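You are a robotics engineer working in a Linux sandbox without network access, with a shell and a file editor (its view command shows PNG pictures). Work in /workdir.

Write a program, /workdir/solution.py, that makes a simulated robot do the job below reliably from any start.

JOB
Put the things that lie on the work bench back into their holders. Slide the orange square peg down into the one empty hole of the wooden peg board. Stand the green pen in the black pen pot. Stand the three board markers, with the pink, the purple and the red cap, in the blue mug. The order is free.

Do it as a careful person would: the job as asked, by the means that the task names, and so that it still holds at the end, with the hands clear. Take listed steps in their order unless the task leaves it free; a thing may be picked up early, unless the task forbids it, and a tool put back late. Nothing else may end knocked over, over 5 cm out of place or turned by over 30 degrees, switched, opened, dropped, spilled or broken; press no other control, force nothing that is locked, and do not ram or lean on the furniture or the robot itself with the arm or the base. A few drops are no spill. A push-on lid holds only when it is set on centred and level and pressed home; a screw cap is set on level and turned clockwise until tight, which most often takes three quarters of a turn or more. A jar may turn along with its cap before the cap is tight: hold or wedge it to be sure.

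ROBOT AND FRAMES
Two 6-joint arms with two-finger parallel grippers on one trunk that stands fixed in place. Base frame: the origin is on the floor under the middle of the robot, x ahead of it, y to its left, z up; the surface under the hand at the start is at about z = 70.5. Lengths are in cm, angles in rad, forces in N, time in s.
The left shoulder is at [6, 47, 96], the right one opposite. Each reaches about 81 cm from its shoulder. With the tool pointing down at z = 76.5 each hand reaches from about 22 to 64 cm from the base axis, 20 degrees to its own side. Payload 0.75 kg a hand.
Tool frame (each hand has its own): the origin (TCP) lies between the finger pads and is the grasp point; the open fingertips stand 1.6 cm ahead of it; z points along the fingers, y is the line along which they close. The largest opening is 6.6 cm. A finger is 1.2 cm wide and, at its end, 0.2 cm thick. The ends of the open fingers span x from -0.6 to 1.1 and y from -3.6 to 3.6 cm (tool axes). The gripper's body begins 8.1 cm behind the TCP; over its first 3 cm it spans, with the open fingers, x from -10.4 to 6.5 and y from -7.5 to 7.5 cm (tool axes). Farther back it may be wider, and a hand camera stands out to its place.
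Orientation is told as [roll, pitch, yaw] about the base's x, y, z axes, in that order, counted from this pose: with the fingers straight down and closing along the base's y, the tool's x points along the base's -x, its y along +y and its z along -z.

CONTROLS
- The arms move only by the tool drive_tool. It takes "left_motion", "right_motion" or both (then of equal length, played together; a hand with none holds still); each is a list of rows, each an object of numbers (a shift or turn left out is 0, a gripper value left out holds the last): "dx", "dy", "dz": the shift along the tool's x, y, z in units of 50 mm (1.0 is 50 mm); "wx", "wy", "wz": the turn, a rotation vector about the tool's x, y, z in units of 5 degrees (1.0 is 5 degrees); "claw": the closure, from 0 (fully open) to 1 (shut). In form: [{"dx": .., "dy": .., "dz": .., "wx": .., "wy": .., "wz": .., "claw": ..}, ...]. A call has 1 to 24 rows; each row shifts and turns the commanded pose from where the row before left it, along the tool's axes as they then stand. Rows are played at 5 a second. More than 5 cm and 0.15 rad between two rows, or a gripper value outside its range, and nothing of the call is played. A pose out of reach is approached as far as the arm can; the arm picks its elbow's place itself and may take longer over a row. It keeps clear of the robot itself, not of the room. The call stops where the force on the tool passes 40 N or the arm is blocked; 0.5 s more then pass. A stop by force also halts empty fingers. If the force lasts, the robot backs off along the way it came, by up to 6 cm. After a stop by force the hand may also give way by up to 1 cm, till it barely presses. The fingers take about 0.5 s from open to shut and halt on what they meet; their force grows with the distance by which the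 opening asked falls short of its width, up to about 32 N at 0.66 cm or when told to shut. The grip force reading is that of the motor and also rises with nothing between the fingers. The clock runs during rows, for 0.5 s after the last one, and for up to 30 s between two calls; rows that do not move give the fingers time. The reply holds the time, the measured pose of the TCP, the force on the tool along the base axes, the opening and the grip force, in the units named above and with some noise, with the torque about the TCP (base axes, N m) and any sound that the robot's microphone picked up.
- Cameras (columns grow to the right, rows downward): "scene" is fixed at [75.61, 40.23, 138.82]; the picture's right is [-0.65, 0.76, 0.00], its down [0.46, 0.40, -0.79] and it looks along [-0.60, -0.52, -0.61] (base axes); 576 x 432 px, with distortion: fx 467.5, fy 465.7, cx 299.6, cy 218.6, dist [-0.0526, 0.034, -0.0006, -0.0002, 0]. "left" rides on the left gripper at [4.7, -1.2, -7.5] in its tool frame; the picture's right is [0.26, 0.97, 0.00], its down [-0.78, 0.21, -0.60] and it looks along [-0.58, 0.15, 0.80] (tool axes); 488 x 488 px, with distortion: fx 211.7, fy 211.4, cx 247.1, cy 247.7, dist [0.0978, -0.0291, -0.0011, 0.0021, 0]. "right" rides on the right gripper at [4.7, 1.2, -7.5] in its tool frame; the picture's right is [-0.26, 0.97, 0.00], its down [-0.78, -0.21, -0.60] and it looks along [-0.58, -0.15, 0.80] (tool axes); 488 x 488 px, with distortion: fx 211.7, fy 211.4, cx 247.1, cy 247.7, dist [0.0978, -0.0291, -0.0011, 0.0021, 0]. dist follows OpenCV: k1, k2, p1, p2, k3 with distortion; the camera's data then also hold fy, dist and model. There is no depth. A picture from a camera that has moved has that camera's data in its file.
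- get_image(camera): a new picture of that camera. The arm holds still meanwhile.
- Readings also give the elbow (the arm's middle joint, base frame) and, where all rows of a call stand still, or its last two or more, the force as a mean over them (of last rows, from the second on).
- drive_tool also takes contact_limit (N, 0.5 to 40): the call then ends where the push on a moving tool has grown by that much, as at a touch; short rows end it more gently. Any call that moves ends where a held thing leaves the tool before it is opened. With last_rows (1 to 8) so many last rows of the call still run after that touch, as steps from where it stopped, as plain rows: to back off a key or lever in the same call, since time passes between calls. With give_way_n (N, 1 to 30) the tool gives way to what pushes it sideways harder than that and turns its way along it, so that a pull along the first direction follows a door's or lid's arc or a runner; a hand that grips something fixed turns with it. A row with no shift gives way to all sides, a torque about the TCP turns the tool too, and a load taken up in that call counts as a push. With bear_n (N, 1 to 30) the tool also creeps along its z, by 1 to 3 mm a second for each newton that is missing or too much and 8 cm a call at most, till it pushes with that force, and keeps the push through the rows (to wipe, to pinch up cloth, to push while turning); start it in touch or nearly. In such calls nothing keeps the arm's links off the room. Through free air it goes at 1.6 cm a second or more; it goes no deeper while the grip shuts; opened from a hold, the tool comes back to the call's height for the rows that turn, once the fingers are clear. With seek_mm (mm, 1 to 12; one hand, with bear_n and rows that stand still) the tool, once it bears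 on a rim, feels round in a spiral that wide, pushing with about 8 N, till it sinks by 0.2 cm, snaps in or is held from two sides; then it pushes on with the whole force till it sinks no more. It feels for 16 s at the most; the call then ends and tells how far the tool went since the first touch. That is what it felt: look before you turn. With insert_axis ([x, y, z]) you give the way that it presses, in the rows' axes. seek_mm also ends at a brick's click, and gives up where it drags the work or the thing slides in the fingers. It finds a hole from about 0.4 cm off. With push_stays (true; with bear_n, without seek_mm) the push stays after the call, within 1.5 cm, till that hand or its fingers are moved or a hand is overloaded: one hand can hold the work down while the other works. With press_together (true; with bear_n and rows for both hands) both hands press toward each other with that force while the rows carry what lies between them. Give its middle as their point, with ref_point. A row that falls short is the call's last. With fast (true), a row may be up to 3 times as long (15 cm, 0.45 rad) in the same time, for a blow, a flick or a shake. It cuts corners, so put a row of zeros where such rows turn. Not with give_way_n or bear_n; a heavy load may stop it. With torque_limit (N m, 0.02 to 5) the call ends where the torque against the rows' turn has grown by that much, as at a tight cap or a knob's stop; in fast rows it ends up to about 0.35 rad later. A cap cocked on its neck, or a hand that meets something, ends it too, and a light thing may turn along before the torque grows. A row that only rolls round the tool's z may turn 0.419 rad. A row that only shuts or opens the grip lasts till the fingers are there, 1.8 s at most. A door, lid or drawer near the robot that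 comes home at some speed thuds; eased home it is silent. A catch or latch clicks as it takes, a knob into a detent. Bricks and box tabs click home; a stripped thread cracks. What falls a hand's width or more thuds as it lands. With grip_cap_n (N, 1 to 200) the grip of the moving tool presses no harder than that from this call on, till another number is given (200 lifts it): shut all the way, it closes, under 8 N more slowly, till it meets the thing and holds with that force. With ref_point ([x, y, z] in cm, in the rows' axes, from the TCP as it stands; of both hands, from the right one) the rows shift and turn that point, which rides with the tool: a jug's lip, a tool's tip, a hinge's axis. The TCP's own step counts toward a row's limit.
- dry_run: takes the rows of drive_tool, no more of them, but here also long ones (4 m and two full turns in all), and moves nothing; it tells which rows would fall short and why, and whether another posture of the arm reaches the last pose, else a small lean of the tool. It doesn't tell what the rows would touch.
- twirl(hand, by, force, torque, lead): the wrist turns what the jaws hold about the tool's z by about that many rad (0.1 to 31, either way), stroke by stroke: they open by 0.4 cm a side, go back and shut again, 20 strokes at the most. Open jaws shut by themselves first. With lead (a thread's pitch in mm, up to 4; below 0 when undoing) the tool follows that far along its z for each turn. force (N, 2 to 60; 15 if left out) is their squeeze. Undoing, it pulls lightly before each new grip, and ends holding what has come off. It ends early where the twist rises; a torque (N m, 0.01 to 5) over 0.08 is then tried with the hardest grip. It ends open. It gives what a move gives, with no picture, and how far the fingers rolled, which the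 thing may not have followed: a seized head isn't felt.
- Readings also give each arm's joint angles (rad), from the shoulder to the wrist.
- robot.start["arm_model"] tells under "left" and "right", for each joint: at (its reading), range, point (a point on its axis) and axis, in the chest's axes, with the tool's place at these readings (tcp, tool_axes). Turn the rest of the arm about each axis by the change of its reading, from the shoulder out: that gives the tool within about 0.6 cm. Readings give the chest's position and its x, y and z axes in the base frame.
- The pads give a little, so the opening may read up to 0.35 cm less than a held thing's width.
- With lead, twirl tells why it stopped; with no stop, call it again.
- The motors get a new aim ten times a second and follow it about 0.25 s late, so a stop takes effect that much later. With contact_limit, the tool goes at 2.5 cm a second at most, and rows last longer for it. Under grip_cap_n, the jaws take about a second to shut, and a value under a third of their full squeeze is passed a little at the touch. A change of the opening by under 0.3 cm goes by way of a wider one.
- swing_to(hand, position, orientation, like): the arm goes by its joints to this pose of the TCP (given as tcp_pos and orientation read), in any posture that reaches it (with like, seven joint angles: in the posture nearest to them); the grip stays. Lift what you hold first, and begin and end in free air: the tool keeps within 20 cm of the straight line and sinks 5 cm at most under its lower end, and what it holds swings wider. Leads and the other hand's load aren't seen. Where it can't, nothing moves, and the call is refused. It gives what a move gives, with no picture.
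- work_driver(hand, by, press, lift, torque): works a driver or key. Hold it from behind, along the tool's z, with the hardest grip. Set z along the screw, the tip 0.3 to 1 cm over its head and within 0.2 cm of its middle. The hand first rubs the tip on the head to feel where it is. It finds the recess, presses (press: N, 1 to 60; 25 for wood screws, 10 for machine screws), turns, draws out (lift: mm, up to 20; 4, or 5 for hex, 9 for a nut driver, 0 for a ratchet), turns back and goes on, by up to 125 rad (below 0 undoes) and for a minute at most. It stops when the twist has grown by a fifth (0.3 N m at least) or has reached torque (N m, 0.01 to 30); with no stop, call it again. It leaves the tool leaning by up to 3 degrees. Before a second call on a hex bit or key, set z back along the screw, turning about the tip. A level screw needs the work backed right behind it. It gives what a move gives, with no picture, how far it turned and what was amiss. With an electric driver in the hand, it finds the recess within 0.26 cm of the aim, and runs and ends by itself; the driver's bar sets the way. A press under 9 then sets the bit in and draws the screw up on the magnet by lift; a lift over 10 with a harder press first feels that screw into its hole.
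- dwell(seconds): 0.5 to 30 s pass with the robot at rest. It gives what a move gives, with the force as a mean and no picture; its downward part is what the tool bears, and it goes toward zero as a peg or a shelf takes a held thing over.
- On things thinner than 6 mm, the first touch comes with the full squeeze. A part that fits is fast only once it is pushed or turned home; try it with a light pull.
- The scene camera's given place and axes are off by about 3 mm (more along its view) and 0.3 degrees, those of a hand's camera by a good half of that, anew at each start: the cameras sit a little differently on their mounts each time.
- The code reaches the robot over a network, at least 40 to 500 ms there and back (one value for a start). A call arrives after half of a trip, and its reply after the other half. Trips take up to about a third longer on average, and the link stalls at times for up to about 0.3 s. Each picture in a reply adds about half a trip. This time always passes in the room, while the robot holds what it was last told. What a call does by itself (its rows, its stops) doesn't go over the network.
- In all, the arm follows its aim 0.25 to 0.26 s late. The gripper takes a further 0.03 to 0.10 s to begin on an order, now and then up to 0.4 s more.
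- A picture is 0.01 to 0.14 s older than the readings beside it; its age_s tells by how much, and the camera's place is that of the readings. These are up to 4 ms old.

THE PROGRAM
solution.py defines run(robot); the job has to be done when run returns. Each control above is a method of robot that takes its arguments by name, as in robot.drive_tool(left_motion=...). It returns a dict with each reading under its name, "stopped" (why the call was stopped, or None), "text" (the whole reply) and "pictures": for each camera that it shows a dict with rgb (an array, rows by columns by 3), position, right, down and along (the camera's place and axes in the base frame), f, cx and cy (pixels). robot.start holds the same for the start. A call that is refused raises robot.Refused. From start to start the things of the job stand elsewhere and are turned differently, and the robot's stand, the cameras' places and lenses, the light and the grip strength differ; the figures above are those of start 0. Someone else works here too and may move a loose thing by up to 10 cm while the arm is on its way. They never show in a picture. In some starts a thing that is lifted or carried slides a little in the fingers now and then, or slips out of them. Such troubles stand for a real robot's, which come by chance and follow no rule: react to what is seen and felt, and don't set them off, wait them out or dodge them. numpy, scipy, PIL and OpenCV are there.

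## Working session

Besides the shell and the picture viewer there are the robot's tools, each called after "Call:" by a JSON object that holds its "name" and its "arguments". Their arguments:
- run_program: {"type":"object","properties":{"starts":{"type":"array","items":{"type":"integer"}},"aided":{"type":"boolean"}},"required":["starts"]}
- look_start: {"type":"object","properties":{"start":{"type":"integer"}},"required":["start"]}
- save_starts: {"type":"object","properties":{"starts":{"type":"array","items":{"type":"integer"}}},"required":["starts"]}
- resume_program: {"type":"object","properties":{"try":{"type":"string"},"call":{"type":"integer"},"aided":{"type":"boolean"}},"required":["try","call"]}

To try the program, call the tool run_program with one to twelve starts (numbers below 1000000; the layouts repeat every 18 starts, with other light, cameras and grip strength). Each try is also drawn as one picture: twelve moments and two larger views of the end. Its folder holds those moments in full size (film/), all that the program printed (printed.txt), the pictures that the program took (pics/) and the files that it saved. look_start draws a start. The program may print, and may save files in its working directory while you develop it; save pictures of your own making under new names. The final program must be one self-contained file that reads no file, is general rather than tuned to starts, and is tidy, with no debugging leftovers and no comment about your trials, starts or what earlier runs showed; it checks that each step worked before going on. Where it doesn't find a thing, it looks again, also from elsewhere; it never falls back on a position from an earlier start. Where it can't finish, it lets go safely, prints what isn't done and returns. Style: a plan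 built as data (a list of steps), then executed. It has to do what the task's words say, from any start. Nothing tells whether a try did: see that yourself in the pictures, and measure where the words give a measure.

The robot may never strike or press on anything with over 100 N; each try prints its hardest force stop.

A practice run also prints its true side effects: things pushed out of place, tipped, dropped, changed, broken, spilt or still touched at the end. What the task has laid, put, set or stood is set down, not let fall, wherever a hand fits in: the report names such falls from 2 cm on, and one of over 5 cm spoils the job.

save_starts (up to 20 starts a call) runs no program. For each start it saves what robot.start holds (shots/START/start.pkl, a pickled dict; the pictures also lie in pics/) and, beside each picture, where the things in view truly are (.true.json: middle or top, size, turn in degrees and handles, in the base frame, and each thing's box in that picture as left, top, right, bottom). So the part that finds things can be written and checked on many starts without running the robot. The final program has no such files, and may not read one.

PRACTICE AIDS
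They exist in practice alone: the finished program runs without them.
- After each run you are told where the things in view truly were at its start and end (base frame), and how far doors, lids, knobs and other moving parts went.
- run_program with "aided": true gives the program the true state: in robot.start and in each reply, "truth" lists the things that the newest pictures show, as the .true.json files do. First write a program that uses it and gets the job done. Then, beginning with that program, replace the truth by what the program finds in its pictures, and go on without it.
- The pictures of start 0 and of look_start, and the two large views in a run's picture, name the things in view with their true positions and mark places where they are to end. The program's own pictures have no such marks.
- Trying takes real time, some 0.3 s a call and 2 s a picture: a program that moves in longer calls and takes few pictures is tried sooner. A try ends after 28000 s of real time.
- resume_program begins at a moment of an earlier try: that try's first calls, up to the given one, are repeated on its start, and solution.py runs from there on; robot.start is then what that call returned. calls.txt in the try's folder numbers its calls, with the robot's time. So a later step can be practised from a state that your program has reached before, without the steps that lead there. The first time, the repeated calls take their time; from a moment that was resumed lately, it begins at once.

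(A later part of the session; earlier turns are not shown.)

View /workdir/dev/a.png

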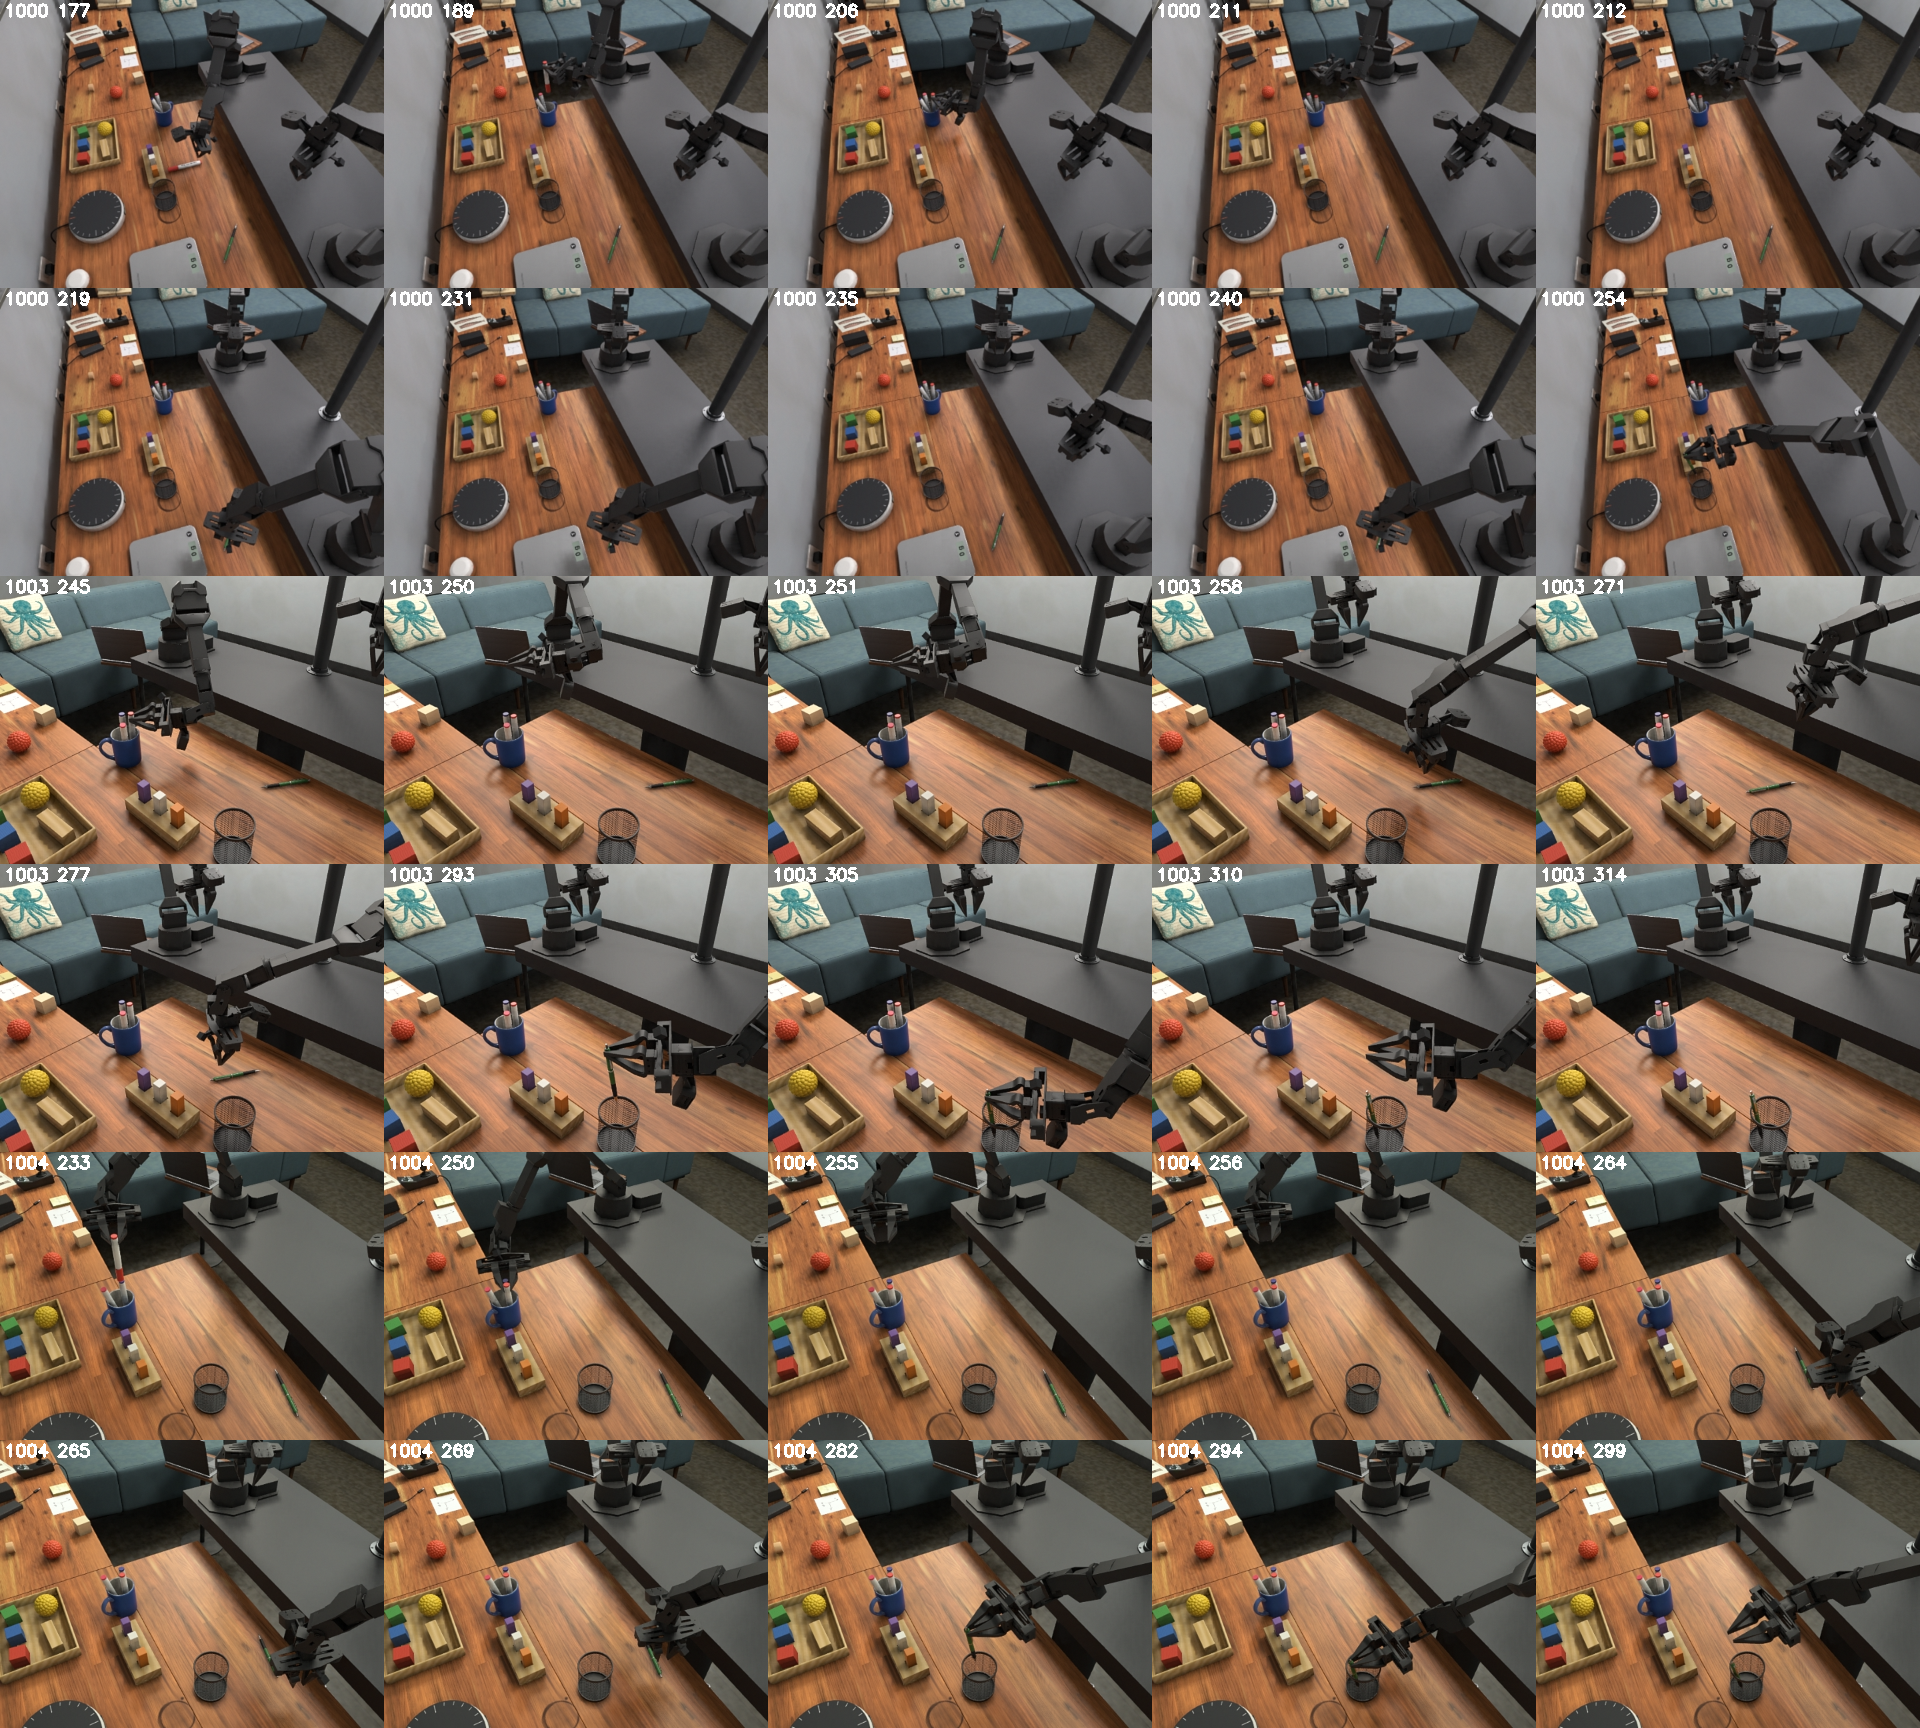

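```bash
cd /workdir; md5sum solution.py runs/026_start400/solution.py runs/028_start1011/solution.py; grep -n -i -E "debug|truth|pickle|\bopen\(|imread|imwrite|trial|start [0-9]" solution.py; awk 'length>100' solution.py | wc -l; cat runs/02[678]_*/printed.txt | sort | uniq -c | cut -c1-130
```

```text
76e928132b25a4a160a6187d2bc77c62  solution.py
76e928132b25a4a160a6187d2bc77c62  runs/026_start400/solution.py
76e928132b25a4a160a6187d2bc77c62  runs/028_start1011/solution.py
0
     30 done: green pen into the pen pot
     30 done: orange peg into the peg board
     30 done: pink marker into the blue mug
     30 done: purple marker into the blue mug
     30 done: red marker into the blue mug
      1 trouble: the fingers missed the green pen
      1 trouble: the green pen is not where it was
      1 trouble: the left arm stopped: stopped in row 10 (left hand): the held thing left the tool; the commanded pose is now the 
      2 trouble: the left arm stopped: stopped in row 11 (left hand): the held thing left the tool; the commanded pose is now the 
      2 trouble: the orange peg is not where it was
      1 trouble: the planned grip does not suit the orange peg
```

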